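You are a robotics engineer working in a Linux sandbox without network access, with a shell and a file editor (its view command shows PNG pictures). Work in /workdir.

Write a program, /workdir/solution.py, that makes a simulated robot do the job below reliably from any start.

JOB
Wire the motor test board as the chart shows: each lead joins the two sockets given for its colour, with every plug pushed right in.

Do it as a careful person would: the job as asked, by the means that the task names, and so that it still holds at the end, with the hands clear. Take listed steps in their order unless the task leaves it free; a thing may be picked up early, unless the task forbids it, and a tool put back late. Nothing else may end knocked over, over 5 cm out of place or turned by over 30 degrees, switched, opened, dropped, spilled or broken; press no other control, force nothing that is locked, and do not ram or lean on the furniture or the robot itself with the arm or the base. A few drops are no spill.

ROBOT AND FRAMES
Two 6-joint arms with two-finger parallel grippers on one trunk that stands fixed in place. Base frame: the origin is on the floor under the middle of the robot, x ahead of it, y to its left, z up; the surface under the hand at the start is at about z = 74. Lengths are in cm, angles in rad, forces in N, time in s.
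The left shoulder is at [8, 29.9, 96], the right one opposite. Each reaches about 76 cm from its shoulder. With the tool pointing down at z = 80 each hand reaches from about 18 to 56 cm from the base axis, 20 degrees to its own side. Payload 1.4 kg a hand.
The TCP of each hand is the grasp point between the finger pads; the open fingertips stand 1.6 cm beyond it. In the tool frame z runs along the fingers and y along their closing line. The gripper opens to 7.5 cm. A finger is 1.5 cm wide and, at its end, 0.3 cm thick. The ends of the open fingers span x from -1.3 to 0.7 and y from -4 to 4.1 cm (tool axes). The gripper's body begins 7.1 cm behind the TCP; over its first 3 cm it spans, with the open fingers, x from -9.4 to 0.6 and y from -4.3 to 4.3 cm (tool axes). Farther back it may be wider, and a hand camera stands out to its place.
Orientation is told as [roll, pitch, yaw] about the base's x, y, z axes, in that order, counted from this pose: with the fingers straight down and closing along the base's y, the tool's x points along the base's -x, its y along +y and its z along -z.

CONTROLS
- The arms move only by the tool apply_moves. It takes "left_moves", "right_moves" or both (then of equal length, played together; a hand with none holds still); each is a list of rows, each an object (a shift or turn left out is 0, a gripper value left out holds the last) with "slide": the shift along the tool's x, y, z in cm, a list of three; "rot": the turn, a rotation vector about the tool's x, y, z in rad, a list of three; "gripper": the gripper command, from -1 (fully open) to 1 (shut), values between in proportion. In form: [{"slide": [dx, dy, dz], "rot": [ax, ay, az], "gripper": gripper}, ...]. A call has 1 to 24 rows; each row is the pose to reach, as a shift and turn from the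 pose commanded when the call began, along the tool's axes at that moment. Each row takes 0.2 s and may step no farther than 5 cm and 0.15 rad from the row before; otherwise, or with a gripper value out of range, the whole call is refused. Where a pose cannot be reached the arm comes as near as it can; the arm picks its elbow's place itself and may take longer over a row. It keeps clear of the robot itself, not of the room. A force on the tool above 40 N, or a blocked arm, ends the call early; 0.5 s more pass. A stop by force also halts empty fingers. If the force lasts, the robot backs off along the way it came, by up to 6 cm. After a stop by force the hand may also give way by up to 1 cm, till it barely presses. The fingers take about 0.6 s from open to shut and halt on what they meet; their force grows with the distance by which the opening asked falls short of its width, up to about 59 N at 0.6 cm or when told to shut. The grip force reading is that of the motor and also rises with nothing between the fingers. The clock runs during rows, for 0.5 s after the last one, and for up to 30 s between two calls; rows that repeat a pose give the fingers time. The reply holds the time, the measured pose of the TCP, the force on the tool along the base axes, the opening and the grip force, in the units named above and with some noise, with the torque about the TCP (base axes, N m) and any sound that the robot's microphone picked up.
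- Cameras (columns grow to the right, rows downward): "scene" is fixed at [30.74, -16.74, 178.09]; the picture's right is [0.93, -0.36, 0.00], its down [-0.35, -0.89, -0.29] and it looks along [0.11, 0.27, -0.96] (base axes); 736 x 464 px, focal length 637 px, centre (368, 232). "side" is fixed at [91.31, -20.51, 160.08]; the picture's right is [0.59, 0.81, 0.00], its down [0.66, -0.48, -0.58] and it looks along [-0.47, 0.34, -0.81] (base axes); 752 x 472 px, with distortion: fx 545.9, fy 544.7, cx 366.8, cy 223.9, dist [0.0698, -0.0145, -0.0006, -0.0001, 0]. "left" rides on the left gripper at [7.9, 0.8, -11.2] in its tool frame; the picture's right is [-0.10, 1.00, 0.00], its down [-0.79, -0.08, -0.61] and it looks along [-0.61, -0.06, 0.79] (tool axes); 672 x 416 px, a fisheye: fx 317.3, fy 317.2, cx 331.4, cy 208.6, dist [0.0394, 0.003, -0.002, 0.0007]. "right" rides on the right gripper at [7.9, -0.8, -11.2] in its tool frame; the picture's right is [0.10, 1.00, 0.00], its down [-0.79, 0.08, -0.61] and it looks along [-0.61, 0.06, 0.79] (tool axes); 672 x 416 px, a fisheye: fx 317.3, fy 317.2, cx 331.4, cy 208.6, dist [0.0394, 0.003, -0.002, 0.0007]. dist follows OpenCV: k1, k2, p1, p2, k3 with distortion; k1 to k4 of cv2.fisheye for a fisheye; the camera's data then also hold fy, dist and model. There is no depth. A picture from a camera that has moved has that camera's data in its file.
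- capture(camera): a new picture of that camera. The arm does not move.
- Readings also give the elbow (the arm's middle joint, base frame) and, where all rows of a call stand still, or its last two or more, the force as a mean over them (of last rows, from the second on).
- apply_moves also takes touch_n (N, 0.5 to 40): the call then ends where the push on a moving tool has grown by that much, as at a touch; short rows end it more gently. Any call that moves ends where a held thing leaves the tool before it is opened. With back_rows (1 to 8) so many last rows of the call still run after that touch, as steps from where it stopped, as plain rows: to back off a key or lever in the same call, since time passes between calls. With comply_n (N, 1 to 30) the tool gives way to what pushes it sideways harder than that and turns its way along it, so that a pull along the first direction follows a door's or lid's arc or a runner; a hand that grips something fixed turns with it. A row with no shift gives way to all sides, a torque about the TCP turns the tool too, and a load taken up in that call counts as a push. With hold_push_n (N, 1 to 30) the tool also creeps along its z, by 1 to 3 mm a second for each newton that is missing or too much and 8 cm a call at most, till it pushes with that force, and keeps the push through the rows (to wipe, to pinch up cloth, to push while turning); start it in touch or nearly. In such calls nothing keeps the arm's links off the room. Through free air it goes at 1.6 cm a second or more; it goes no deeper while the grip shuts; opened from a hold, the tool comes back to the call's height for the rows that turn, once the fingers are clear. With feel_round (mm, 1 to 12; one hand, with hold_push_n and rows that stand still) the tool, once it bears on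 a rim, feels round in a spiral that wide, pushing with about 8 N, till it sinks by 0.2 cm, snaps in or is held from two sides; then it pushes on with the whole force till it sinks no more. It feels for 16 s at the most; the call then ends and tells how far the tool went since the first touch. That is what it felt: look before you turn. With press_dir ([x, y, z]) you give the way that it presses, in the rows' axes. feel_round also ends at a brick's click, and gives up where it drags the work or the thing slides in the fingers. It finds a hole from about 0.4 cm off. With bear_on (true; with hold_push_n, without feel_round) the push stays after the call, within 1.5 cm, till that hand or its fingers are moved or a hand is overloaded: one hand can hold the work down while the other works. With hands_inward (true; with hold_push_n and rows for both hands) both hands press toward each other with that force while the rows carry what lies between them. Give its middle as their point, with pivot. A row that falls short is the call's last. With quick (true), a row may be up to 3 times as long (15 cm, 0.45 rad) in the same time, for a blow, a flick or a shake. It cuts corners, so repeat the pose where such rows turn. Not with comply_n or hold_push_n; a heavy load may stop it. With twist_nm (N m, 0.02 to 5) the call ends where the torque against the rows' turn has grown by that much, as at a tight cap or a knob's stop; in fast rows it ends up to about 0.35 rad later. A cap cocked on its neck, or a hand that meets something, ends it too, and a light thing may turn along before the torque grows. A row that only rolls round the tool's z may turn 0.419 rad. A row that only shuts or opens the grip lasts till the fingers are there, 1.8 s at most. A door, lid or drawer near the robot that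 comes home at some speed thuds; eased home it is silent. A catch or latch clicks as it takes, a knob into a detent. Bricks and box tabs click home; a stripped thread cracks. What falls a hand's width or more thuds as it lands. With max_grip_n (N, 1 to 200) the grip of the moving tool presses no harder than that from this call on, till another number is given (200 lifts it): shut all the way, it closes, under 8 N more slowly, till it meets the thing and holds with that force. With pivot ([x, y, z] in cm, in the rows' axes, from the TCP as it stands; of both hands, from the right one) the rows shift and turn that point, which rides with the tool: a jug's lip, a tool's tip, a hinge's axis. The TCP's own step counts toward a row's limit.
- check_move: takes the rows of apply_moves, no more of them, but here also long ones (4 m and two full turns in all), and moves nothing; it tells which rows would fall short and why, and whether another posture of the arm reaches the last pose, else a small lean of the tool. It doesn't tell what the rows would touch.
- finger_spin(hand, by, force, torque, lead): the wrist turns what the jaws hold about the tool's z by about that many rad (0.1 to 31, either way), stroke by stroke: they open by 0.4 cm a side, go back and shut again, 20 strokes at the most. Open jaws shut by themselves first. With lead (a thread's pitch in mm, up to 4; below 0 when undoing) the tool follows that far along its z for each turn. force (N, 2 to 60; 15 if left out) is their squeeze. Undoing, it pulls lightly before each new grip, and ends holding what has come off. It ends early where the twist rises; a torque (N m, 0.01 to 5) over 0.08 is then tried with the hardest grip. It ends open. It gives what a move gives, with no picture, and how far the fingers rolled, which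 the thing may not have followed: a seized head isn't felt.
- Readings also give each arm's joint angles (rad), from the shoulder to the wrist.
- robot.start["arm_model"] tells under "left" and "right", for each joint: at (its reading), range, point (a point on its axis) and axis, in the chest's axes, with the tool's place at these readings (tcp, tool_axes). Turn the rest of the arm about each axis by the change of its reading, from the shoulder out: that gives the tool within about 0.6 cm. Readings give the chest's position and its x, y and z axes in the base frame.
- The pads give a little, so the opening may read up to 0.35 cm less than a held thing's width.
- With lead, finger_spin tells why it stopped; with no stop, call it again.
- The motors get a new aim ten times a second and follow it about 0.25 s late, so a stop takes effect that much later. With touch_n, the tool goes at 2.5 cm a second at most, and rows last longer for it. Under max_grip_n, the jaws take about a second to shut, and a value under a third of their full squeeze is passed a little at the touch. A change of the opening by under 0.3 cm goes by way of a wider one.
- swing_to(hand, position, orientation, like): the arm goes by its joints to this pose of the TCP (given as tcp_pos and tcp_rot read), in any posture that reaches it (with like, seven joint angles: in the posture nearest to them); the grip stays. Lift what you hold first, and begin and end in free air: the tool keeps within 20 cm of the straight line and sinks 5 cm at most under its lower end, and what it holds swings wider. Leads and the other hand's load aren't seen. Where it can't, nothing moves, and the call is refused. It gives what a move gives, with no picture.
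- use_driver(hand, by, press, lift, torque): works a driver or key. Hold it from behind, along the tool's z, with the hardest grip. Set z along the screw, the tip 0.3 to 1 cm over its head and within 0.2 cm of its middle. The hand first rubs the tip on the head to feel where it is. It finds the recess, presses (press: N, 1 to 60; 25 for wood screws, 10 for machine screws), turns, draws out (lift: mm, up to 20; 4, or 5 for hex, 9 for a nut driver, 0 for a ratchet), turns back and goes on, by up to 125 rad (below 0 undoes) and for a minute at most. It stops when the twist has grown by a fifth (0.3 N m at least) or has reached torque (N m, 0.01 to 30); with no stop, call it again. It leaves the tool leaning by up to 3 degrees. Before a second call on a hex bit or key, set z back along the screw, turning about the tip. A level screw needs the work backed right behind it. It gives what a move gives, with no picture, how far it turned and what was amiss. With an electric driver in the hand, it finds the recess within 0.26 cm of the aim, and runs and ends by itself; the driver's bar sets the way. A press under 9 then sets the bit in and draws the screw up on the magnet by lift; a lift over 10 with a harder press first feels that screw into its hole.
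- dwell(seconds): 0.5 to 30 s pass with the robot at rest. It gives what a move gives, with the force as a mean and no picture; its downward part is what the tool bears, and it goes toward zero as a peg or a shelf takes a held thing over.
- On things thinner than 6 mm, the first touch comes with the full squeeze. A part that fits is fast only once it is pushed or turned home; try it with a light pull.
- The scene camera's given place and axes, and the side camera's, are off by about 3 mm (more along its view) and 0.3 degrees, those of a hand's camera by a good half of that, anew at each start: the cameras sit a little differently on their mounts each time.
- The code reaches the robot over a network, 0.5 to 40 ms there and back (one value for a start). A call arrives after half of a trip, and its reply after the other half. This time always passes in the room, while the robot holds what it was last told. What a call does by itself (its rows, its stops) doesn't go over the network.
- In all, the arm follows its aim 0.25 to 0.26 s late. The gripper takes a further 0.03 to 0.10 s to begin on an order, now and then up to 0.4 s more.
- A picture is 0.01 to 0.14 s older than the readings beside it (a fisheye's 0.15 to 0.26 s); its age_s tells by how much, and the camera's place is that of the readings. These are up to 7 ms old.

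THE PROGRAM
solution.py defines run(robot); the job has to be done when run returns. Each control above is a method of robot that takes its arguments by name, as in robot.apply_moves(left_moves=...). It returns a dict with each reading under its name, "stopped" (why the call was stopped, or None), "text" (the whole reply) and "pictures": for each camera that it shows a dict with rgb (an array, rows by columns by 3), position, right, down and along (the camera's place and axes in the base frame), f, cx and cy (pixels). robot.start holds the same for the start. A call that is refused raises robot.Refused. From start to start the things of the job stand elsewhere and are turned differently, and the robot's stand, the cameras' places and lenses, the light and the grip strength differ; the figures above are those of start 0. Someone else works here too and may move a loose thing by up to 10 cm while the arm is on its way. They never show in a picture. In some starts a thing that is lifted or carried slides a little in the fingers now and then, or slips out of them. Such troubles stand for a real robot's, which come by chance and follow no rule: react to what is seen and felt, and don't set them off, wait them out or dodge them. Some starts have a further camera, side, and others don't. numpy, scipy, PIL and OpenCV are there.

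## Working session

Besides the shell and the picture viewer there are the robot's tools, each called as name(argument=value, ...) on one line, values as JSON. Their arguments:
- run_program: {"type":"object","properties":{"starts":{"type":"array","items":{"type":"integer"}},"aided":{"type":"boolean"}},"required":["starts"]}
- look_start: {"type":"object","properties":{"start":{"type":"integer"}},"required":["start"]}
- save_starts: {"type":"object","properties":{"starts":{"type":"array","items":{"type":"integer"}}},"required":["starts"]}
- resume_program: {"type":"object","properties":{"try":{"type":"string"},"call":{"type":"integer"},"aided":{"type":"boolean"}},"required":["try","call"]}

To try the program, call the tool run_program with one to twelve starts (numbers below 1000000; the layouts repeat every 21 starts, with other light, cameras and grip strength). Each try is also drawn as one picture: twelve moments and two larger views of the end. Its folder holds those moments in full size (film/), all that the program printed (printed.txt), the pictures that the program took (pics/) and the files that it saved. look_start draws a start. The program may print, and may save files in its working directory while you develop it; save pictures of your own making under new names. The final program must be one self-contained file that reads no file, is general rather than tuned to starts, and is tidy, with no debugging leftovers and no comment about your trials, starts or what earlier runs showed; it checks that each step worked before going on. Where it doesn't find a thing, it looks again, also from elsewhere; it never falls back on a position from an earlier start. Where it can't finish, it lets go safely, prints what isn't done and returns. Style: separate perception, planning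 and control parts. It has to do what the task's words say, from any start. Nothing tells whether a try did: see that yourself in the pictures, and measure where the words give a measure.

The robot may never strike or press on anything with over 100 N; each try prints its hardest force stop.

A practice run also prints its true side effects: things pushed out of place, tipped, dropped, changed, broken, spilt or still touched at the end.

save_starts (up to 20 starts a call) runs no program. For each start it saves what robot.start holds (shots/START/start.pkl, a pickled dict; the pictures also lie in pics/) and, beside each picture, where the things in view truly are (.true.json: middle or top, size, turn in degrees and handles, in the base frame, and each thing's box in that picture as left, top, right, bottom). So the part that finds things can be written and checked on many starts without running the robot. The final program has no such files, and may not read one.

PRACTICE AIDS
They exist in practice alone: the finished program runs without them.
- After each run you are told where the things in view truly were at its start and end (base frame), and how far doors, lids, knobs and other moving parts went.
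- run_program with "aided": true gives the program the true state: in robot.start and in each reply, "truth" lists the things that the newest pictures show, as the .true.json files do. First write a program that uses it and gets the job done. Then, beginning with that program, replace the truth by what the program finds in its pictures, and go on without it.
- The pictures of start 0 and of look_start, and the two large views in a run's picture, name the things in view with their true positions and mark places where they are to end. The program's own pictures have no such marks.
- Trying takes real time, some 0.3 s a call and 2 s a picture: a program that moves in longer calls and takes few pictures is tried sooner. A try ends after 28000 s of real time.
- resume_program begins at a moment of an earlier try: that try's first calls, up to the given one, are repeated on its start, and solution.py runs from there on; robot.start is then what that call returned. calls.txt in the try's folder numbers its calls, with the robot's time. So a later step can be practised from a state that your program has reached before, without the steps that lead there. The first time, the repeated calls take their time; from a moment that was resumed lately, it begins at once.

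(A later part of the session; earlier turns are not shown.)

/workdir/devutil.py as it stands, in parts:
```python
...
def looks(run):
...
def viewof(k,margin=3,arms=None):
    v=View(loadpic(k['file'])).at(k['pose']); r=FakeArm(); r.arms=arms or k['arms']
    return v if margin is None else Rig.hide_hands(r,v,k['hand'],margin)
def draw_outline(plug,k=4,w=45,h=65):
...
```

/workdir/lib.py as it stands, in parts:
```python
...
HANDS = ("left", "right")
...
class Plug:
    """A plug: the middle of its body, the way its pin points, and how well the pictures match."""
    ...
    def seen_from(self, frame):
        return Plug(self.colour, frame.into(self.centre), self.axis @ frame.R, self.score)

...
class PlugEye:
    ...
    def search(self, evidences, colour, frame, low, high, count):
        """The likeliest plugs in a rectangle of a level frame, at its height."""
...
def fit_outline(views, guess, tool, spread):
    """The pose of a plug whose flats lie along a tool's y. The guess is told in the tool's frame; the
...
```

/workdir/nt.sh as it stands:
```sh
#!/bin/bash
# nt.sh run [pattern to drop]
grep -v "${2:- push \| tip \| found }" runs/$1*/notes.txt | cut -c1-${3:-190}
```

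```bash
cd /workdir; ./nt.sh 022_start55 " push \| tip \| look \|inhand\|checkpoint" 170 | sed -n 1,110p
```

```text
[2 t2 r4] board board=[45.02 -3.07 78.  ]
[12 t10 r24] found red [23.5  2.9 74.7]h96 s0.87 e[0.5 0.2 0.1] | [ 32.2 -32.9  74.7]h-80 s0.86 e[0.6 0.5 0.1] | [27.6 25.8 74.6]h2 s0.46 e[ 5.1 22.7  0. ]
[12 t10 r25] found yellow [ 33.5 -17.3  74.7]h-91 s0.86 e[0.6 0.4 0.1] | [34.1 20.  74.6]h88 s0.81 e[0.5 0.5 0. ]
[12 t10 r26] found green [ 38.4 -21.9  74.7]h-89 s0.84 e[0.5 0.4 0.1] | [37.6 15.2 74.7]h90 s0.82 e[0.5 0.3 0.1]
[12 t10 r27] found blue [31.8  6.4 74.7]h82 s0.84 e[0.5 0.3 0. ] | [ 23.4 -29.6  74.6]h-100 s0.77 e[0.6 0.4 0. ]
[12 t10 r30] found black [28.  15.4 74.6]h84 s0.73 e[0.5 0.4 0. ] | [ 28.3 -21.4  74.6]h-97 s0.64 e[ 0.6  0.5 -0.1] | [ 25.2 -45.4  74.6]h-99 s0.46 e[ -2.5 -23.5  -0.1] |
[12 t10 r34] next picks={'left': 'green', 'right': 'green'}
[14 t22 r46] close green [37.6 15.3 74.6]h92 s0.91 e[0.5 0.4 0. ]
[17 t26 r49] grasp grasp=[ 30 -10   0] error=[ 0.02 -0.06  0.17  0.    0.   -0.  ]
[18 t27 r51] held opening=1.11 centre=[-0.01 -0.15  1.51] axis=[ 0.85 -0.18  0.5 ]
[21 t33 r64] close green [ 38.4 -22.1  74.7]h-87 s0.88 e[0.5 0.3 0.1]
[23 t35 r68] grasp grasp=[30 10  0] error=[-0.03 -0.03 -0.03 -0.   -0.   -0.  ]
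[24 t36 r70] held opening=1.11 centre=[-0.02  0.04  1.27] axis=[0.85 0.18 0.5 ]
[47 t66 r141] SEAT 5 green truth=([44.5, -5.6, 79.1], 1)
[73 t104 r200] SEAT 8 green truth=([44.5, -20.6, 79.1], 0)
[79 t111 r213] found red [23.5  3.  74.7]h95 s0.87 e[0.6 0.3 0. ] | [ 32.2 -32.9  74.7]h-81 s0.86 e[0.6 0.5 0.1] | [27.7 25.8 74.6]h2 s0.47 e[ 5.2 22.7  0. ]
[79 t111 r214] found yellow [ 33.5 -17.3  74.6]h-91 s0.87 e[0.6 0.4 0. ] | [34.1 19.9 74.7]h88 s0.81 e[0.6 0.4 0.1]
[79 t111 r215] found blue [31.8  6.4 74.6]h82 s0.84 e[0.5 0.3 0. ] | [ 23.4 -29.6  74.6]h-100 s0.77 e[0.6 0.4 0. ]
[79 t111 r216] found black [28.  15.4 74.6]h83 s0.73 e[0.6 0.4 0. ] | [ 28.2 -21.4  74.6]h-97 s0.61 e[ 0.6  0.5 -0.1] | [ 25.2 -45.4  74.6]h-100 s0.40 e[ -2.5 -23.5  -0.1
[79 t111 r218] next picks={'left': 'yellow', 'right': 'yellow'}
[81 t121 r227] close yellow [34.1 19.9 74.6]h89 s0.86 e[0.5 0.4 0. ]
[83 t124 r228] grasp grasp=[30  0  0] error=[-0.    0.03  0.16  0.01  0.   -0.01]
[84 t125 r230] held opening=1.07 centre=[-0.06  0.11  1.43] axis=[ 0.86 -0.    0.51]
[87 t130 r239] close yellow [ 33.4 -17.8  74.6]h-91 s0.92 e[0.5 0.3 0. ]
[90 t133 r244] grasp grasp=[30  0  0] error=[-0.05  0.02  0.08  0.   -0.    0.  ]
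[91 t134 r246] held opening=1.08 centre=[ 0.09 -0.01  1.39] axis=[0.87 0.   0.5 ]
[115 t165 r320] SEAT 1 yellow truth=([44.5, 13.6, 79.1], 1)
[142 t202 r390] SEAT 4 yellow truth=([44.5, -1.4, 79.1], 1)
[148 t210 r404] found red [23.5  2.9 74.7]h96 s0.87 e[0.5 0.2 0.1] | [ 32.3 -32.9  74.7]h-80 s0.85 e[0.6 0.5 0.1] | [27.7 25.8 74.6]h3 s0.46 e[ 5.2 22.7  0. ]
[148 t210 r404] found blue [31.8  6.4 74.6]h82 s0.83 e[0.5 0.3 0. ] | [ 23.4 -29.6  74.6]h-100 s0.73 e[0.7 0.4 0. ]
[148 t210 r405] found black [28.  15.4 74.6]h84 s0.70 e[0.5 0.4 0. ] | [ 28.3 -21.5  74.6]h-98 s0.62 e[ 0.6  0.4 -0.1] | [ 25.3 -45.4  74.6]h-99 s0.42 e[ -2.4 -23.5  -0.1
[148 t210 r407] next picks={'left': 'black'}
[150 t219 r416] close black [28.  15.4 74.6]h83 s0.49 e[0.5 0.4 0. ]
[152 t221 r418] grasp grasp=[30  0  0] error=[ 0.02  0.01  0.14  0.   -0.    0.  ]
[153 t222 r420] held opening=1.1 centre=[-0.04  0.19  1.44] axis=[ 0.86 -0.    0.5 ]
[167 t249 r490] found red [ 39.5 -13.2  74.6]h-62 s0.85 e[0.6 0.4 0. ] | [17.6 11.3 74.6]h87 s0.80 e[0.5 0.3 0. ] | [27.7 25.8 74.6]h3 s0.48 e[11.  14.4  0. ]
[167 t249 r491] found blue [37.2  8.8 74.6]h87 s0.85 e[0.5 0.4 0. ] | [ 20.3 -13.5  74.6]h-78 s0.81 e[ 0.6  0.4 -0.1]
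[167 t249 r492] found black [25.9  7.1 74.6]h-54 s0.59 e[0.5 0.4 0. ] | [19.8  3.8 74.6]h-120 s0.48 e[-6. -3.  0.] | [ 25.3 -45.3  74.6]h-100 s0.44 e[ -3.1 -45.   -0.2] |
[173 t257 r505] found red [ 39.5 -13.2  74.6]h-62 s0.84 e[0.6 0.4 0. ] | [17.6 11.3 74.6]h88 s0.77 e[0.5 0.3 0. ] | [29.5 -2.8 74.9]h-4 s0.39 e[-9.2 11.1  0.3]
[173 t257 r506] found blue [37.2  8.8 74.6]h87 s0.83 e[0.6 0.4 0. ] | [ 20.3 -13.4  74.6]h-78 s0.81 e[ 0.6  0.4 -0.1]
[173 t257 r508] found black [26.   7.1 74.6]h-54 s0.55 e[0.6 0.4 0. ] | [ 25.4 -45.5  74.6]h-102 s0.49 e[ -3.  -45.2  -0.2] | [19.8  3.9 74.6]h-120 s0.44 e[-6.  -2.9  0. 
[179 t266 r522] found red [ 39.5 -13.2  74.6]h-62 s0.85 e[0.6 0.4 0. ] | [17.6 11.3 74.6]h87 s0.75 e[0.5 0.3 0. ] | [29.5 -2.8 74.8]h-4 s0.39 e[-9.2 11.1  0.2]
[179 t266 r523] found blue [37.2  8.8 74.7]h87 s0.84 e[0.5 0.4 0. ] | [ 20.3 -13.4  74.6]h-78 s0.82 e[ 0.6  0.4 -0.1]
[179 t266 r526] found black [25.9  7.1 74.6]h-54 s0.56 e[0.6 0.4 0. ] | [19.8  3.8 74.6]h-120 s0.46 e[-6.  -2.9  0. ] | [ 25.3 -45.4  74.6]h-101 s0.43 e[ -3.  -45.1  -0.2
[179 t266 r527] next picks={'left': 'blue', 'right': 'blue'}
[181 t278 r536] close blue [37.1  8.8 74.6]h88 s0.86 e[0.5 0.4 0. ]
[184 t282 r539] grasp grasp=[30  0  0] error=[-0.03  0.01  0.14  0.01  0.   -0.01]
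[185 t283 r542] held opening=1.09 centre=[0.   0.11 1.44] axis=[ 0.86 -0.01  0.51]
   ! 187 apply_moves None ["right hand out of reach, approached as far as the arm can: row 15 (row 15: the arm would meet the robot's body; short by 1.1 cm and 0.087 rad)
[189 t289 r557] TROUBLE what=a move ended early (a pose was out of reach)
[202 t316 r619] found red [ 37.2 -12.7  74.7]h-25 s0.84 e[0.5 0.3 0.1] | [27.6 25.8 74.6]h2 s0.46 e[16.2 27.6 13.2]
[202 t316 r620] found blue [26.4 12.1 74.7]h-156 s0.84 e[ 0.6  0.5 -0.2] | [18.5 -6.  74.7]h142 s0.47 e[ 1.1 -0.1  0. ]
[202 t316 r621] found black [25.3  8.4 74.6]h-79 s0.60 e[0.5 0.4 0. ] | [ 25.3 -45.3  74.6]h-100 s0.44 e[ -2.1 -39.1   0. ] | [18.3  6.6 74.6]h-138 s0.44 e[-6.9 -1.2  0. 
[208 t323 r633] found red [ 37.2 -12.7  74.7]h-25 s0.84 e[0.5 0.3 0.1] | [27.7 25.9 74.6]h4 s0.28 e[16.3 27.8 13.2]
[208 t323 r634] found blue [26.4 12.1 74.8]h-155 s0.83 e[ 0.6  0.4 -0.1] | [18.5 -6.1 74.7]h142 s0.42 e[ 1.1 -0.1  0.1]
[208 t323 r636] found black [25.3  8.4 74.6]h-79 s0.54 e[0.5 0.4 0. ] | [ 25.4 -45.5  74.6]h-102 s0.50 e[ -2.1 -39.3   0. ] | [18.3  6.5 74.6]h-136 s0.39 e[-6.9 -1.4  0. 
[214 t333 r650] found red [ 37.1 -12.7  74.8]h-25 s0.84 e[0.4 0.3 0.2]
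[214 t333 r651] found blue [26.4 12.1 74.8]h-156 s0.84 e[ 0.6  0.5 -0.1] | [18.5 -6.  74.7]h142 s0.44 e[ 1.  -0.1  0. ]
[214 t333 r653] found black [25.3  8.3 74.6]h-79 s0.57 e[0.5 0.3 0. ] | [ 25.3 -45.4  74.6]h-102 s0.44 e[ -2.1 -39.2   0. ] | [18.3  6.5 74.6]h-136 s0.43 e[-6.9 -1.3  0. 
[214 t333 r654] next picks={'left': 'blue', 'right': 'blue'}
[216 t342 r661] close blue [26.4 12.  74.7]h-154 s0.89 e[ 0.6  0.4 -0.2]
[218 t344 r666] grasp grasp=[30  0  0] error=[ 0.03 -0.06  0.02 -0.   -0.    0.  ]
[219 t346 r669] held opening=1.44 centre=[0.07 0.06 1.31] axis=[0.87 0.   0.5 ]
[223 t349 r679] close blue [26.4 11.9 74.7]h-155 s0.89 e[ 0.5  0.4 -0.2]
[225 t352 r684] grasp grasp=[30  0  0] error=[-0.01 -0.01  0.04 -0.    0.    0.  ]
[226 t353 r687] held opening=1.42 centre=[ 0.03 -0.06  1.26] axis=[0.87 0.   0.5 ]
[228 t356 r694] TROUBLE what=the left hand got no hold of the blue plug
[234 t360 r705] found red [ 37.2 -12.7  74.6]h-25 s0.84 e[0.5 0.3 0. ] | [27.6 25.8 74.6]h3 s0.48 e[16.1 27.6 13.3]
[234 t360 r706] found blue [26.5 11.9 74.7]h-156 s0.85 e[ 0.6  0.4 -0.2] | [18.5 -6.1 74.7]h143 s0.49 e[ 1.1 -0.1 -0. ]
[234 t360 r707] found black [25.3  8.4 74.6]h-77 s0.64 e[0.5 0.4 0. ] | [18.4  6.8 74.6]h-138 s0.44 e[-6.8 -1.1  0. ] | [ 25.3 -45.3  74.6]h-100 s0.43 e[ -2.2 -39.1  -0.1
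[240 t368 r720] found red [ 37.2 -12.7  74.7]h-25 s0.83 e[0.5 0.3 0.1] | [27.7 25.9 74.6]h4 s0.28 e[16.2 27.8 13.3]
[240 t368 r721] found blue [26.5 11.9 74.7]h-156 s0.84 e[ 0.6  0.4 -0.1] | [18.5 -6.1 74.7]h143 s0.43 e[ 1.1 -0.1 -0. ]
[240 t368 r722] found black [25.3  8.4 74.6]h-77 s0.60 e[0.5 0.5 0. ] | [ 25.4 -45.5  74.6]h-101 s0.49 e[ -2.1 -39.3  -0.1] | [18.3  6.7 74.6]h-136 s0.38 e[-6.9 -1.2  0. 
[246 t377 r736] found red [ 37.2 -12.7  74.6]h-25 s0.84 e[0.5 0.3 0. ]
[246 t377 r737] found blue [26.5 11.9 74.7]h-156 s0.84 e[ 0.6  0.4 -0.1] | [18.5 -6.1 74.7]h142 s0.44 e[ 1.  -0.1 -0. ]
[246 t377 r740] found black [25.3  8.4 74.6]h-77 s0.62 e[0.5 0.4 0. ] | [ 25.3 -45.4  74.6]h-102 s0.43 e[ -2.2 -39.2  -0.1] | [18.3  6.6 74.6]h-136 s0.42 e[-6.9 -1.2  0. 
[246 t377 r740] next picks={'left': 'blue', 'right': 'blue'}
[248 t386 r748] close blue [26.5 11.8 74.7]h-154 s0.89 e[ 0.5  0.4 -0.2]
[250 t389 r753] grasp grasp=[30  0  0] error=[ 0.02  0.01  0.05 -0.01 -0.    0.  ]
[251 t390 r756] held opening=1.49 centre=[ 0.01 -0.13  1.36] axis=[ 0.86 -0.    0.51]
[255 t393 r765] close blue [26.6 11.7 74.7]h-157 s0.88 e[ 0.5  0.4 -0.2]
   ! 257 apply_moves None ['the left forearm leant on something, up to 6 N']
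   ! 258 apply_moves None ['the left forearm leant on something, up to 7 N']
[258 t397 r771] grasp grasp=[30  0  0] error=[ 0.26 -0.14 -0.02 -0.   -0.02  0.  ]
   ! 259 apply_moves None ['the left forearm leant on something, up to 6 N']
[259 t398 r775] held opening=1.09 centre=[0.08 0.04 1.33] axis=[0.87 0.   0.49]
   ! 261 apply_moves None ["right hand out of reach, approached as far as the arm can: row 10 (row 10: the arm would meet the robot's body; short by 0.7 cm and 0.035 rad)
[263 t403 r782] TROUBLE what=a move ended early (a pose was out of reach)
[276 t430 r844] found red [ 36.  -11.7  74.6]h-27 s0.85 e[0.5 0.3 0. ] | [27.7 25.8 74.6]h3 s0.47 e[16.5 27.8 14.3]
[276 t430 r844] found blue [27.2 14.4 74.7]h124 s0.83 e[ 0.6  0.3 -0.1] | [24.8 -9.  74.6]h-5 s0.82 e[0.5 0.3 0. ]
[276 t430 r845] found black [25.9 13.2 74.6]h-58 s0.51 e[0.5 0.3 0. ] | [ 25.3 -45.4  74.6]h-100 s0.41 e[ -1.9 -40.1   0. ] | [18.2  8.3 74.6]h-129 s0.40 e[-7.8 -4.5  0. 
[282 t438 r858] found red [ 36.  -11.7  74.7]h-27 s0.84 e[0.5 0.3 0.1] | [27.8 25.9 74.6]h3 s0.28 e[16.6 27.9 14.3]
[282 t438 r859] found blue [24.8 -9.  74.6]h-5 s0.82 e[0.5 0.4 0. ] | [27.2 14.4 74.7]h124 s0.81 e[ 0.6  0.3 -0.1]
[282 t438 r861] found black [25.9 13.2 74.6]h-58 s0.50 e[0.4 0.4 0. ] | [ 25.4 -45.5  74.6]h-102 s0.48 e[ -1.8 -40.2   0. ] | [27.3 -5.3 74.6]h0 s0.39 e[0.6 0.4 0. ] | [1
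[288 t447 r875] found red [ 36.  -11.7  74.7]h-27 s0.85 e[0.5 0.3 0.1]
[288 t447 r876] found blue [24.8 -9.  74.6]h-5 s0.82 e[0.5 0.3 0. ] | [27.2 14.4 74.7]h124 s0.82 e[ 0.6  0.3 -0.1]
[288 t447 r879] found black [26.  13.2 74.6]h-58 s0.48 e[0.5 0.3 0. ] | [ 25.3 -45.4  74.6]h-101 s0.42 e[ -1.9 -40.1   0. ] | [18.2  8.4 74.6]h-129 s0.40 e[-7.8 -4.4  0. 
[288 t447 r880] next picks={'left': 'black', 'right': 'black'}
[290 t458 r888] close black [26.  13.2 74.6]h-55 s0.47 e[ 0.5  0.4 -0. ]
[293 t462 r892] grasp grasp=[ 30 -30  16]H error=[ 0.18 -0.02 -0.03 -0.01 -0.    0.01]
[294 t464 r894] held opening=1.12 centre=[-0.36  0.03  1.97] axis=[ 0.68 -0.47  0.56]
   ! 296 apply_moves None ["right hand out of reach, approached as far as the arm can: row 21 (row 21: the arm would meet the robot's body; short by 0.4 cm and 0.052 rad)
[298 t471 r903] TROUBLE what=a move ended early (a pose was out of reach)
[312 t502 r969] found red [23.   2.8 74.6]h-10 s0.57 e[ 0.6  0.3 -0.1] | [27.7 25.8 74.6]h3 s0.48 e[ 5.3 23.4 -0.1]
[312 t502 r969] found blue [24.6 -8.8 74.6]h-36 s0.85 e[0.5 0.3 0. ] | [28.9 15.4 74.6]h-172 s0.73 e[0.6 0.4 0. ]
[312 t502 r970] found black [25.2 18.4 74.6]h-85 s0.66 e[0.6 0.4 0. ] | [31.1 -4.6 74.6]h-127 s0.65 e[0.5 0.4 0. ] | [ 25.3 -45.3  74.6]h-100 s0.43 e[ -5.1 -40.4   0. ] |
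[318 t509 r982] found red [23.   2.8 74.6]h-10 s0.57 e[ 0.6  0.3 -0.1] | [27.7 25.9 74.6]h4 s0.28 e[ 5.3 23.6 -0.1]
[318 t509 r983] found blue [24.6 -8.8 74.6]h-36 s0.84 e[0.5 0.3 0. ] | [28.9 15.4 74.6]h-172 s0.75 e[0.6 0.4 0. ]
[318 t509 r985] found black [25.2 18.4 74.6]h-85 s0.63 e[0.6 0.4 0. ] | [31.1 -4.6 74.6]h-127 s0.60 e[0.6 0.3 0. ] | [ 25.4 -45.4  74.6]h-102 s0.48 e[ -5.  -40.5   0. ] |
[324 t518 r999] found red [23.   2.8 74.6]h-10 s0.58 e[ 0.6  0.3 -0.1]
```

View /workdir/runs/022_start55/film.png

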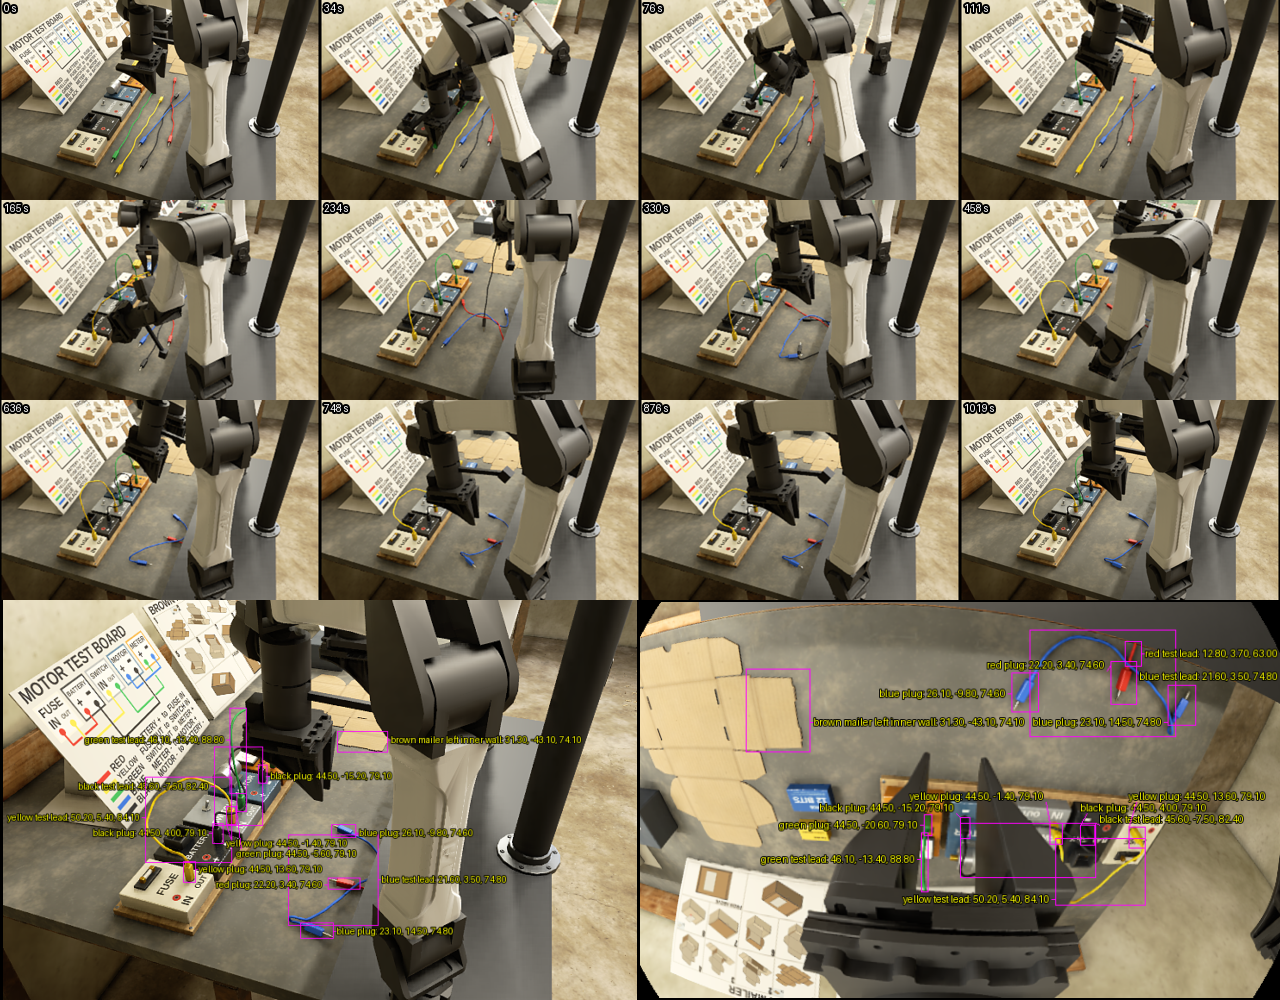

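```bash
cd /workdir; grep -h "   ! " runs/022*/notes.txt | cut -c1-330 | head -30; for r in 022_start43 022_start51; do echo $r; grep -n "TROUBLE" runs/$r/notes.txt; done; grep -n "SEAT" runs/022_start43/notes.txt | cut -c1-80
```

```text
   ! 335 apply_moves None ["left hand out of reach, approached as far as the arm can: row 13 (row 13: the arm would meet the robot's body; short by 1.3 cm and 0.087 rad)"]
   ! 187 apply_moves None ["right hand out of reach, approached as far as the arm can: row 15 (row 15: the arm would meet the robot's body; short by 1.1 cm and 0.087 rad)"]
   ! 257 apply_moves None ['the left forearm leant on something, up to 6 N']
   ! 258 apply_moves None ['the left forearm leant on something, up to 7 N']
   ! 259 apply_moves None ['the left forearm leant on something, up to 6 N']
   ! 261 apply_moves None ["right hand out of reach, approached as far as the arm can: row 10 (row 10: the arm would meet the robot's body; short by 0.7 cm and 0.035 rad)"]
   ! 296 apply_moves None ["right hand out of reach, approached as far as the arm can: row 21 (row 21: the arm would meet the robot's body; short by 0.4 cm and 0.052 rad)"]
   ! 413 apply_moves None ["right hand out of reach, approached as far as the arm can: row 18 (row 18: the arm would meet the robot's body; short by 1.2 cm and 0.122 rad)"]
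   ! 448 apply_moves None ["right hand out of reach, approached as far as the arm can: row 19 (row 19: the arm would meet the robot's body; short by 0.3 cm and 0.035 rad)"]
   ! 611 apply_moves None ["left hand out of reach, approached as far as the arm can: row 21 (row 21: the arm would meet the robot's body; short by 1.0 cm and 0.122 rad)"]
   ! 665 apply_moves None ["left hand out of reach, approached as far as the arm can: row 21 (row 21: the arm would meet the robot's body; short by 0.9 cm and 0.105 rad)"]
022_start43
022_start51
207:[337 t494 r920] TROUBLE what=a move ended early (a pose was out of reach)
31:[47 t62 r119] SEAT 5 green truth=([49.5, -0.6, 79.1], 1)
46:[73 t103 r184] SEAT 8 green truth=([49.5, -15.6, 79.1], 1)
74:[116 t169 r315] SEAT 6 blue truth=([49.5, -6.0, 79.1], 1)
88:[142 t210 r390] SEAT 9 blue truth=([49.5, -19.8, 79.1], 1)
114:[188 t272 r518] SEAT 1 yellow truth=([49.5, 18.6, 79.1], 0)
129:[214 t308 r577] SEAT 4 yellow truth=([49.5, 3.6, 79.1], 1)
153:[259 t369 r693] SEAT 3 black truth=([49.5, 9.0, 79.1], 1)
167:[282 t402 r745] SEAT 7 black truth=([49.5, -10.2, 79.1], 1)
189:[321 t454 r854] SEAT 0 red truth=([49.5, 22.8, 79.1], 1)
220:[373 t532 r977] SEAT 2 red truth=([49.5, 13.2, 79.1], 0)
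```

```bash
cd /workdir; cat > pr.py <<'E'
"press summary: per insertion"
import sys,glob,re
for d in sorted(glob.glob('/workdir/runs/'+sys.argv[1]+'*')):
    print(d.split('/')[-1]); cur=[]; tip=None; inh=None
    for l in open(d+'/notes.txt'):
        if ' inhand ' in l: inh=l
        if ' tip ' in l[:30]:
            if cur and not any('snap' in c for c in cur): print('   FAILED at',cur[0].split()[0],tip.strip()[:110]); cur=[]
            tip=l
        if ' push ' in l: cur.append(l)
        if 'SEAT' in l:
            F=[float(re.search(r'F=\[([^\]]*)\]',c).group(1).split()[2]) for c in cur]; t=re.search(r'truth=\(\[([^\]]*)\]',l); tt=re.search(r'truth=\(\[([^\]]*)\]',tip)
            e=[round(float(a)-float(b),1) for a,b in zip(tt.group(1).split(','),t.group(1).split(','))] if t and tt else None
            print('  ',l.split()[0],l.split('SEAT')[1].strip()[:12].split('t')[0].ljust(10),'n',len(cur),'Fmax',max(F,default=0),'z',t and t.group(1).split(',')[2],'hover err',e, re.search(r's=(\S+)',inh).group(1),re.search(r'tilt=(\S+)',inh).group(1)); cur=[]
E
python3 pr.py 022_start[45][351]
```

```text
022_start43
   [47 5 green    n 10 Fmax 12.2 z  79.1 hover err [-0.1, 0.1, 1.8] 0.54 1.11
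   [73 8 green    n 11 Fmax 12.5 z  79.1 hover err [0.1, 0.0, 1.8] 0.44 2.14
   [116 6 blue     n 11 Fmax 12.2 z  79.1 hover err [0.1, 0.2, 1.8] 0.52 1.23
   [142 9 blue     n 10 Fmax 12.7 z  79.1 hover err [0.0, 0.0, 1.7] 0.41 0.85
   [188 1 yellow   n 11 Fmax 15.6 z  79.1 hover err [0.0, 0.1, 1.9] 0.53 0.57
   [214 4 yellow   n 11 Fmax 12.9 z  79.1 hover err [0.1, 0.0, 2.1] 0.47 1.18
   [259 3 black    n 10 Fmax 17.1 z  79.1 hover err [0.0, 0.0, 1.8] 0.57 0.85
   [282 7 black    n 9 Fmax 12.7 z  79.1 hover err [0.1, 0.0, 1.7] 0.44 1.1
   [321 0 red      n 8 Fmax 12.2 z  79.1 hover err [0.0, 0.1, 1.8] 0.54 0.16
   FAILED at [334 [333 t472 r884] tip 2 est=[0.01 0.02 0.24] truth=([48.0, 13.0, 80.8], 5)
   [373 2 red      n 11 Fmax 12.2 z  79.1 hover err [0.0, 0.0, 1.8] 0.46 5.26
022_start45
   [54 0 red      n 10 Fmax 16.3 z  79.1 hover err [0.1, 0.0, 1.8] 0.55 4.46
   [80 2 red      n 11 Fmax 12.3 z  79.1 hover err [0.0, 0.0, 1.7] 0.5 1.73
   [126 5 green    n 11 Fmax 12.7 z  79.1 hover err [-0.1, -0.1, 1.9] 0.49 1.11
   [153 8 green    n 11 Fmax 14.6 z  79.1 hover err [0.1, 0.0, 1.8] 0.48 0.3
   [197 1 yellow   n 10 Fmax 11.8 z  79.1 hover err [-0.1, 0.0, 1.8] 0.5 0.65
   [225 4 yellow   n 11 Fmax 15.3 z  79.1 hover err [0.1, 0.0, 1.8] 0.47 0.59
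   [271 3 black    n 11 Fmax 14.3 z  79.1 hover err [-0.1, 0.0, 2.0] 0.58 0.66
   [300 7 black    n 12 Fmax 17.2 z  79.1 hover err [0.1, 0.0, 1.8] 0.47 0.32
   [345 6 blue     n 11 Fmax 12.9 z  79.1 hover err [0.0, -0.1, 1.8] 0.42 0.69
   [374 9 blue     n 12 Fmax 18.2 z  79.1 hover err [-0.1, -0.1, 1.9] 0.46 0.71
022_start51
   [49 5 green    n 10 Fmax 13.7 z  79.1 hover err [0.0, 0.0, 1.8] 0.51 0.53
   FAILED at [61 [60 t86 r173] tip 8 est=[-0.03 -0.02  0.32] truth=([49.6, -15.6, 81.0], 0)
   [99 8 green    n 11 Fmax 15.7 z  79.1 hover err [0.0, 0.0, 1.7] 0.5 0.54
   [141 1 yellow   n 10 Fmax 12.4 z  79.1 hover err [-0.1, 0.2, 1.8] 0.55 0.38
   [167 4 yellow   n 11 Fmax 13.2 z  79.1 hover err [0.1, 0.0, 1.8] 0.49 0.56
   [208 6 blue     n 10 Fmax 12.1 z  79.1 hover err [0.0, 0.1, 1.7] 0.48 1.06
   [234 9 blue     n 10 Fmax 15.2 z  79.1 hover err [-0.1, -0.1, 1.7] 0.43 1.0
   [278 0 red      n 11 Fmax 16.8 z  79.1 hover err [0.0, 0.1, 1.8] 0.53 0.31
   FAILED at [289 [288 t423 r807] tip 2 est=[-0.    0.09  0.21] truth=([48.3, 13.3, 80.7], 8)
   [328 2 red      n 11 Fmax 12.6 z  79.1 hover err [0.0, 0.0, 1.8] 0.46 9.11
   [379 3 black    n 10 Fmax 14.5 z  79.1 hover err [-0.1, 0.1, 1.8] 0.59 0.91
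   [405 7 black    n 11 Fmax 15.3 z  79.1 hover err [0.1, 0.0, 1.9] 0.5 0.41
022_start55
   [47 5 green    n 10 Fmax 12.8 z  79.1 hover err [-0.1, 0.0, 1.7] 0.5 1.17
   [73 8 green    n 10 Fmax 14.4 z  79.1 hover err [0.0, 0.0, 1.9] 0.52 1.39
   [115 1 yellow   n 10 Fmax 13.6 z  79.1 hover err [0.0, 0.1, 1.9] 0.42 0.47
   [142 4 yellow   n 10 Fmax 11.6 z  79.1 hover err [0.1, 0.0, 1.8] 0.49 0.86
   [363 3 black    n 11 Fmax 18.2 z  79.1 hover err [-0.2, 0.1, 1.8] 0.52 1.76
   [388 7 black    n 10 Fmax 12.8 z  79.1 hover err [0.0, 0.0, 1.7] 0.54 1.02
```

```bash
cd /workdir; sed -n '189,222p' runs/022_start43/notes.txt | cut -c1-200; echo; awk -F'[][ ]' '$2>=50 && $2<=88' runs/022_start51/notes.txt | cut -c1-170
```

```text
[321 t454 r854] SEAT 0 red truth=([49.5, 22.8, 79.1], 1)
[325 t464 r869] inhand right s=0.51 parts=[0.59 0.51] dtip=[-0.58  0.25  0.88] tip=[2.04 0.25 3.92] pitch=24.46 tilt=6.1 truth=(array([ 1.02, -0.19,  0.02]), 1)
[332 t471 r883] look right doubt=0.6 n=6 d=[ 0.18  0.13 -0.09] a=[-0.17 -0.05 -0.93]
[332 t471 r883] tip 2 est=[0.15 0.08 0.59] truth=([48.2, 13.1, 81.1], 6)
[333 t472 r884] tip 2 est=[0.01 0.02 0.24] truth=([48.0, 13.0, 80.8], 5)
[334 t474 r886] push F=[-0.6 -0.6  2. ] felt=[-1.7 -1.   2. ] tip=[0.21 0.05 0.03] rot=[ 0.3 -0.5 -0.4] heard= truth=([48.2, 13.1, 80.7], 6)
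[335 t475 r887] push F=[-1.6 -2.2  4.6] felt=[-2.2 -0.8  4.6] tip=[0.24 0.07 0.07] rot=[ 0.3 -0.7 -0.5] heard= truth=([48.2, 13.1, 80.7], 6)
[336 t480 r895] push F=[1.2 2.3 3.2] felt=[-0.7  0.7  3.2] tip=[0.39 0.06 0.08] rot=[ 0.1 -1.  -0.5] heard= truth=([48.3, 13.1, 80.7], 6)
[337 t486 r903] push F=[2.3 1.1 2.7] felt=[1.5 0.1 2.7] tip=[ 0.45 -0.07  0.16] rot=[ 0.3 -1.4 -1. ] heard= truth=([48.5, 12.8, 80.7], 7)
[338 t487 r905] push F=[1.4 1.5 3.4] felt=[0.3 0.4 3.4] tip=[ 0.49 -0.07  0.12] rot=[ 0.4 -1.2 -0.8] heard= truth=([48.5, 12.8, 80.7], 7)
[339 t488 r906] push F=[ 0.3 -0.1  4.8] felt=[-0.4 -0.3  4.8] tip=[ 0.62 -0.19  0.06] rot=[ 0.3 -0.5 -0.6] heard= truth=([48.5, 12.8, 80.7], 6)
[340 t489 r908] push F=[-0.2  0.6  9. ] felt=[-2.8 -1.   9. ] tip=[ 0.67 -0.24  0.04] rot=[ 0.2 -0.7 -0.5] heard= truth=([48.5, 12.8, 80.7], 6)
[341 t491 r911] push F=[-0.5 -0.3 10.4] felt=[-1.8 -0.8 10.4] tip=[ 0.66 -0.26 -0.08] rot=[-0.5 -0.3 -0.3] heard= truth=([48.5, 12.8, 80.7], 6)
[344 t495 r917] push F=[-0.6 -0.2  2. ] felt=[-1.  -0.2  2. ] tip=[ 0.52 -0.2   0.1 ] rot=[-0.8 -0.3 -0.2] heard= truth=([48.5, 12.8, 80.7], 6)
[344 t495 r917] push F=[-0.6 -0.2  2. ] felt=[-1.  -0.2  2. ] tip=[ 0.52 -0.2   0.1 ] rot=[ 0.1 -0.1 -0.1] heard= truth=([48.5, 12.8, 80.7], 6)
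[345 t496 r918] push F=[ 1.4  2.1 -1.2] felt=[ 1.3  1.3 -1.2] tip=[ 0.33 -0.17  0.15] rot=[0.  0.2 0.1] heard= truth=([48.4, 12.7, 80.7], 6)
[346 t497 r921] push F=[ 0.8  1.3 -1.3] felt=[ 0.6  1.  -1.3] tip=[0.76 0.35 1.02] rot=[ 1.8 -0.8  0.3] heard= truth=([48.7, 13.3, 81.5], 7)
[351 t502 r933] inhand right s=0.46 parts=[0.62 0.46] dtip=[ 0.56 -0.08 -0.92] tip=[2.6  0.17 3.  ] pitch=30.1 tilt=5.26 truth=(array([-0.4 , -0.28,  0.01]), 5)
[357 t508 r945] tip 2 est=[-0.08  0.05  0.65] truth=([49.4, 13.3, 81.3], 1)
[358 t509 r946] tip 2 est=[0.   0.05 0.23] truth=([49.5, 13.2, 80.9], 1)
[359 t511 r949] push F=[-1.8 -0.6  3.2] felt=[-2.8 -1.2  3.2] tip=[ 0.13 -0.06 -0.14] rot=[-0.2 -0.  -0.1] heard= truth=([49.6, 13.2, 80.6], 1)
[360 t516 r956] push F=[-0.2  1.3  1.3] felt=[-1.3 -0.2  1.3] tip=[-0.   -0.01 -0.44] rot=[-0.4  0.3  0.4] heard= truth=([49.5, 13.2, 80.2], 1)
[361 t517 r958] push F=[-0.6 -0.9  0.7] felt=[ 0.4 -0.5  0.7] tip=[ 0.   -0.02 -0.66] rot=[-0.2  0.2  0. ] heard= truth=([49.5, 13.2, 80.0], 1)
[362 t518 r959] push F=[-0.8 -0.5  3.4] felt=[-1.5 -1.   3.4] tip=[-0.   -0.05 -0.81] rot=[-0.5  0.1 -0.1] heard= truth=([49.5, 13.2, 79.9], 1)
[363 t520 r961] push F=[-0.5 -0.2  4. ] felt=[-0.7  0.1  4. ] tip=[ 0.04  0.01 -0.98] rot=[ 0.1 -0.2 -0.1] heard= truth=([49.5, 13.2, 79.7], 1)
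[364 t521 r963] push F=[0.  0.4 5.6] felt=[0.1 0.3 5.6] tip=[ 0.1   0.08 -1.05] rot=[ 0.1 -0.2 -0.1] heard= truth=([49.5, 13.2, 79.7], 1)
[365 t522 r964] push F=[0.2 2.3 7.7] felt=[-0.3  1.1  7.7] tip=[ 0.11  0.21 -1.08] rot=[ 0.6 -0.4  0.1] heard= truth=([49.5, 13.2, 79.6], 1)
[366 t523 r966] push F=[-0.6 -0.2  9.8] felt=[-1.  -0.9  9.8] tip=[ 0.06  0.16 -1.21] rot=[ 0.2 -0.2  0.1] heard= truth=([49.5, 13.2, 79.5], 1)
[367 t524 r969] push F=[1.4 1.3 8.9] felt=[1.2 0.5 8.9] tip=[-0.01  0.21 -1.5 ] rot=[-0.3  0.1  0.2] heard= truth=([49.5, 13.2, 79.3], 1)
[368 t526 r970] push F=[-0.5  0.4 12.2] felt=[-0.5 -0.1 12.2] tip=[ 0.06  0.12 -1.69] rot=[-0.   0.  -0.1] heard=snap truth=([49.5, 13.2, 79.1], 1)
[371 t530 r975] push F=[-4.1 -2.7  3.3] felt=[-2.7 -1.2  3.3] tip=[ 0.01 -0.1  -1.58] rot=[-0.9 -0.1 -0.3] heard=snap truth=([49.5, 13.2, 79.1], 1)
[373 t532 r977] SEAT 2 red truth=([49.5, 13.2, 79.1], 0)
[373 t532 r977] checkpoint
[376 t537 r983] end

[53 t78 r159] inhand right s=0.48 parts=[0.63 0.48] dtip=[ 0.02  0.11 -0.04] tip=[2.68 0.11 3.03] pitch=28.59 tilt=1.33 truth=(array([ 0.62, -0.59, -0.02]), 1)
[59 t85 r172] tip 8 est=[-0.02  0.01  0.59] truth=([49.5, -15.6, 81.3], 0)
[60 t86 r173] tip 8 est=[-0.03 -0.02  0.32] truth=([49.6, -15.6, 81.0], 0)
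[61 t87 r175] push F=[-4.7 -1.   4.8] felt=[-4.9 -1.2  4.8] tip=[ 0.04  0.03 -0.15] rot=[-0.1 -0.3  0. ] heard= truth=([49.6, -15.5, 80.6], 0)
[62 t93 r182] push F=[-1.9  0.   3.3] felt=[-2.8 -0.9  3.3] tip=[ 0.08 -0.12 -0.13] rot=[-0.1 -0.4 -0.2] heard= truth=([49.6, -15.6, 80.6], 0)
[63 t98 r191] push F=[ 1.5  0.1 -0.8] felt=[ 0.9 -0.3 -0.8] tip=[ 0.28  0.09 -0.  ] rot=[ 0.2 -0.8  0. ] heard= truth=([49.9, -15.6, 80.7], 0)
[64 t99 r193] push F=[-0.9 -0.3  3. ] felt=[-1.  -0.4  3. ] tip=[0.37 0.08 0.05] rot=[ 0.3 -1.  -0.1] heard= truth=([49.9, -15.6, 80.7], 0)
[65 t101 r194] push F=[-2.5 -0.7  5.4] felt=[-2.3 -0.8  5.4] tip=[0.42 0.01 0.04] rot=[-0.1 -0.7 -0.4] heard= truth=([49.9, -15.6, 80.7], 0)
[66 t102 r196] push F=[-2.3  0.9  8.9] felt=[-2.4  0.2  8.9] tip=[ 0.56 -0.    0.09] rot=[ 0.1 -1.1 -0.4] heard= truth=([49.9, -15.6, 80.7], 0)
[67 t104 r199] push F=[-9.3 -0.8 18. ] felt=[-9.  -1.3 18. ] tip=[ 0.59 -0.06 -0.02] rot=[-0.4 -0.4 -0.3] heard= truth=([50.0, -15.6, 80.7], 1)
[70 t108 r206] push F=[-0.3 -0.2  2.2] felt=[-0.5 -0.1  2.2] tip=[ 0.57 -0.06  0.04] rot=[-0.3 -0.8 -0.2] heard= truth=([50.1, -15.6, 80.7], 1)
[70 t108 r206] push F=[-0.3 -0.2  2.2] felt=[-0.5 -0.1  2.2] tip=[ 0.57 -0.06  0.04] rot=[ 0.1 -0.3 -0. ] heard= truth=([50.1, -15.6, 80.7], 1)
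[71 t109 r208] push F=[ 0.5  0.2 -0.9] felt=[ 0.6  0.1 -0.9] tip=[ 0.41 -0.08  0.04] rot=[-0.4  0.6  0. ] heard= truth=([50.0, -15.7, 80.7], 1)
[72 t111 r211] push F=[ 0.8  0.3 -1.6] felt=[ 1.  -0.5 -1.6] tip=[0.85 0.02 0.92] rot=[ 0.3 -1.  -0.4] heard= truth=([50.4, -15.6, 81.6], 1)
[77 t115 r222] inhand right s=0.5 parts=[0.63 0.5 ] dtip=[ 0.03  0.02 -0.04] tip=[2.72 0.12 2.99] pitch=28.04 tilt=0.54 truth=(array([ 0.55, -0.59, -0.1 ]), 0)
[82 t121 r233] tip 8 est=[0.12 0.1  0.8 ] truth=([49.6, -15.5, 81.5], 1)
[83 t122 r235] tip 8 est=[-0.   -0.02  0.12] truth=([49.5, -15.6, 80.8], 1)
[84 t123 r237] push F=[-5.7 -1.1  6.5] felt=[-6.2 -1.1  6.5] tip=[ 0.07 -0.02 -0.22] rot=[-0.2 -0.2 -0.1] heard= truth=([49.5, -15.6, 80.5], 1)
[86 t130 r248] push F=[ 6.7  1.8 -4.1] felt=[ 5.7  1.7 -4.1] tip=[-0.13  0.27 -0.53] rot=[0.  0.6 0.7] heard= truth=([49.5, -15.6, 80.1], 0)
[87 t131 r250] push F=[-3.7 -1.2  3.9] felt=[-3.2 -0.7  3.9] tip=[-0.06  0.19 -0.52] rot=[-0.  -0.   0.2] heard= truth=([49.5, -15.6, 80.2], 1)
[88 t133 r252] push F=[-0.7 -0.2  3.4] felt=[-0.5 -0.1  3.4] tip=[-0.02  0.21 -0.61] rot=[ 0.  -0.3 -0.1] heard= truth=([49.5, -15.6, 80.0], 1)
```

```bash
cd /workdir; awk -F'[][ ]' '($2>=278 && $2<=318 && !/ push /)' runs/022_start51/notes.txt | cut -c1-200; cat lk.py calls.py
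```

```text
[278 t406 r775] SEAT 0 red truth=([49.5, 22.8, 79.1], 0)
[282 t416 r791] inhand right s=0.49 parts=[0.55 0.49] dtip=[-0.61  0.21  0.57] tip=[2.15 0.21 3.55] pitch=20.82 tilt=9.52 truth=(array([ 1.82, -0.45, -0.02]), 1)
[285 t420 r801] look right doubt=1.2 n=8 d=[-0.04 -0.05 -0.  ] a=[-0.12 -0.15  0.71]
[287 t421 r805] look right NOFIX
[287 t421 r805] tip 2 est=[-0.01 -0.02  0.76] truth=([48.3, 13.2, 81.2], 8)
[288 t423 r807] tip 2 est=[-0.    0.09  0.21] truth=([48.3, 13.3, 80.7], 8)
[306 t452 r859] inhand right s=0.46 parts=[0.59 0.46] dtip=[ 0.5  -0.09 -0.68] tip=[2.65 0.11 2.87] pitch=29.85 tilt=9.11 truth=(array([ 0.5 , -0.6 , -0.07]), 9)
[311 t458 r871] tip 2 est=[-0.01 -0.    0.73] truth=([49.5, 13.3, 81.5], 0)
[314 t461 r875] tip 2 est=[-0.01 -0.05  0.17] truth=([49.5, 13.2, 80.9], 0)
import sys; from devutil import *
L,K=looks(sys.argv[1]); ns=[int(a) for a in sys.argv[2].split(',')] if sys.argv[2]!='-' else list(K)[-6:]
ks=[K[min(K,key=lambda k:abs(k-n))] for n in ns]
mont([k['file'] for k in ks],int(sys.argv[3]),float(sys.argv[4]),labels=[f"{k['n']} {k['hand']}" for k in ks])
import sys; from devutil import *
L=pickle.load(open(glob.glob(f'/workdir/runs/{sys.argv[1]}*')[0]+'/log.pkl','rb'))
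np.set_printoptions(precision=2,suppress=True,linewidth=220)
for rng in sys.argv[2:]:
    a,b=map(int,rng.split('-'))
    for e in L:
        if e[0]=='call' and a<=e[1]<=b and e[2]!='capture':
            r=e[4]; print(e[1],e[2],{k:len(v) for k,v in e[3].items() if 'moves' in k},r.get('heard',''))
            for h in HANDS: print('   ',h[0],np.array(r[h+'_tcp_pos']),np.degrees(r[h+'_tcp_rot']).round(),'F',np.array(r[h+'_force']),'q',np.array(r[h+'_joint angles'])[JOINTS],'o',r[h+'_opening'])
```

```bash
cd /workdir; cat > held.py <<'E'
"held.py run:call ... -> refit and draw"
import sys; from devutil import *
def views_of(L,K,n):
    e=[e for e in L if e[0]=='held' and e[1]==n][0]; hand=e[2]; ks={h:K[e[3][h]] for h in HANDS}; arms=ks['right']['arms']
    V={h:viewof(ks[h],None) if h==hand else viewof(ks[h],1,arms) for h in HANDS}
    return hand,arms[hand],V,ks,Plug(arms[hand].held.colour,*e[4])
if __name__=='__main__':
    rows=[]
    for a in sys.argv[1:]:
        run,n=a.split(':'); L,K=looks(run); hand,arm,V,ks,old=views_of(L,K,int(n)); ims=[]
        for spread in ((0.3, 0.15, 0.3, 0.1, 0.01), (0.6, 0.15, 0.5, 0.22, 0.01)):
            p=fit_outline(list(V.values()),arm.held,arm.pose,spread); print(a,p.parts,p.seen_from(arm.pose).tip-arm.held.tip); ims+=draw_outline(p,3,55,65)
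        rows.append(np.hstack(ims))
    cv2.imwrite('/workdir/v/a.png',np.vstack(rows))
E
python3 held.py 022_start43:325 022_start51:282
```

```text
022_start43:325 [0.568 0.465] [-0.119  0.134  0.225]
022_start43:325 [0.589 0.508] [-0.58   0.246  0.876]
022_start51:282 [0.495 0.46 ] [-0.11   0.114 -0.043]
022_start51:282 [0.553 0.493] [-0.614  0.206  0.57 ]
```

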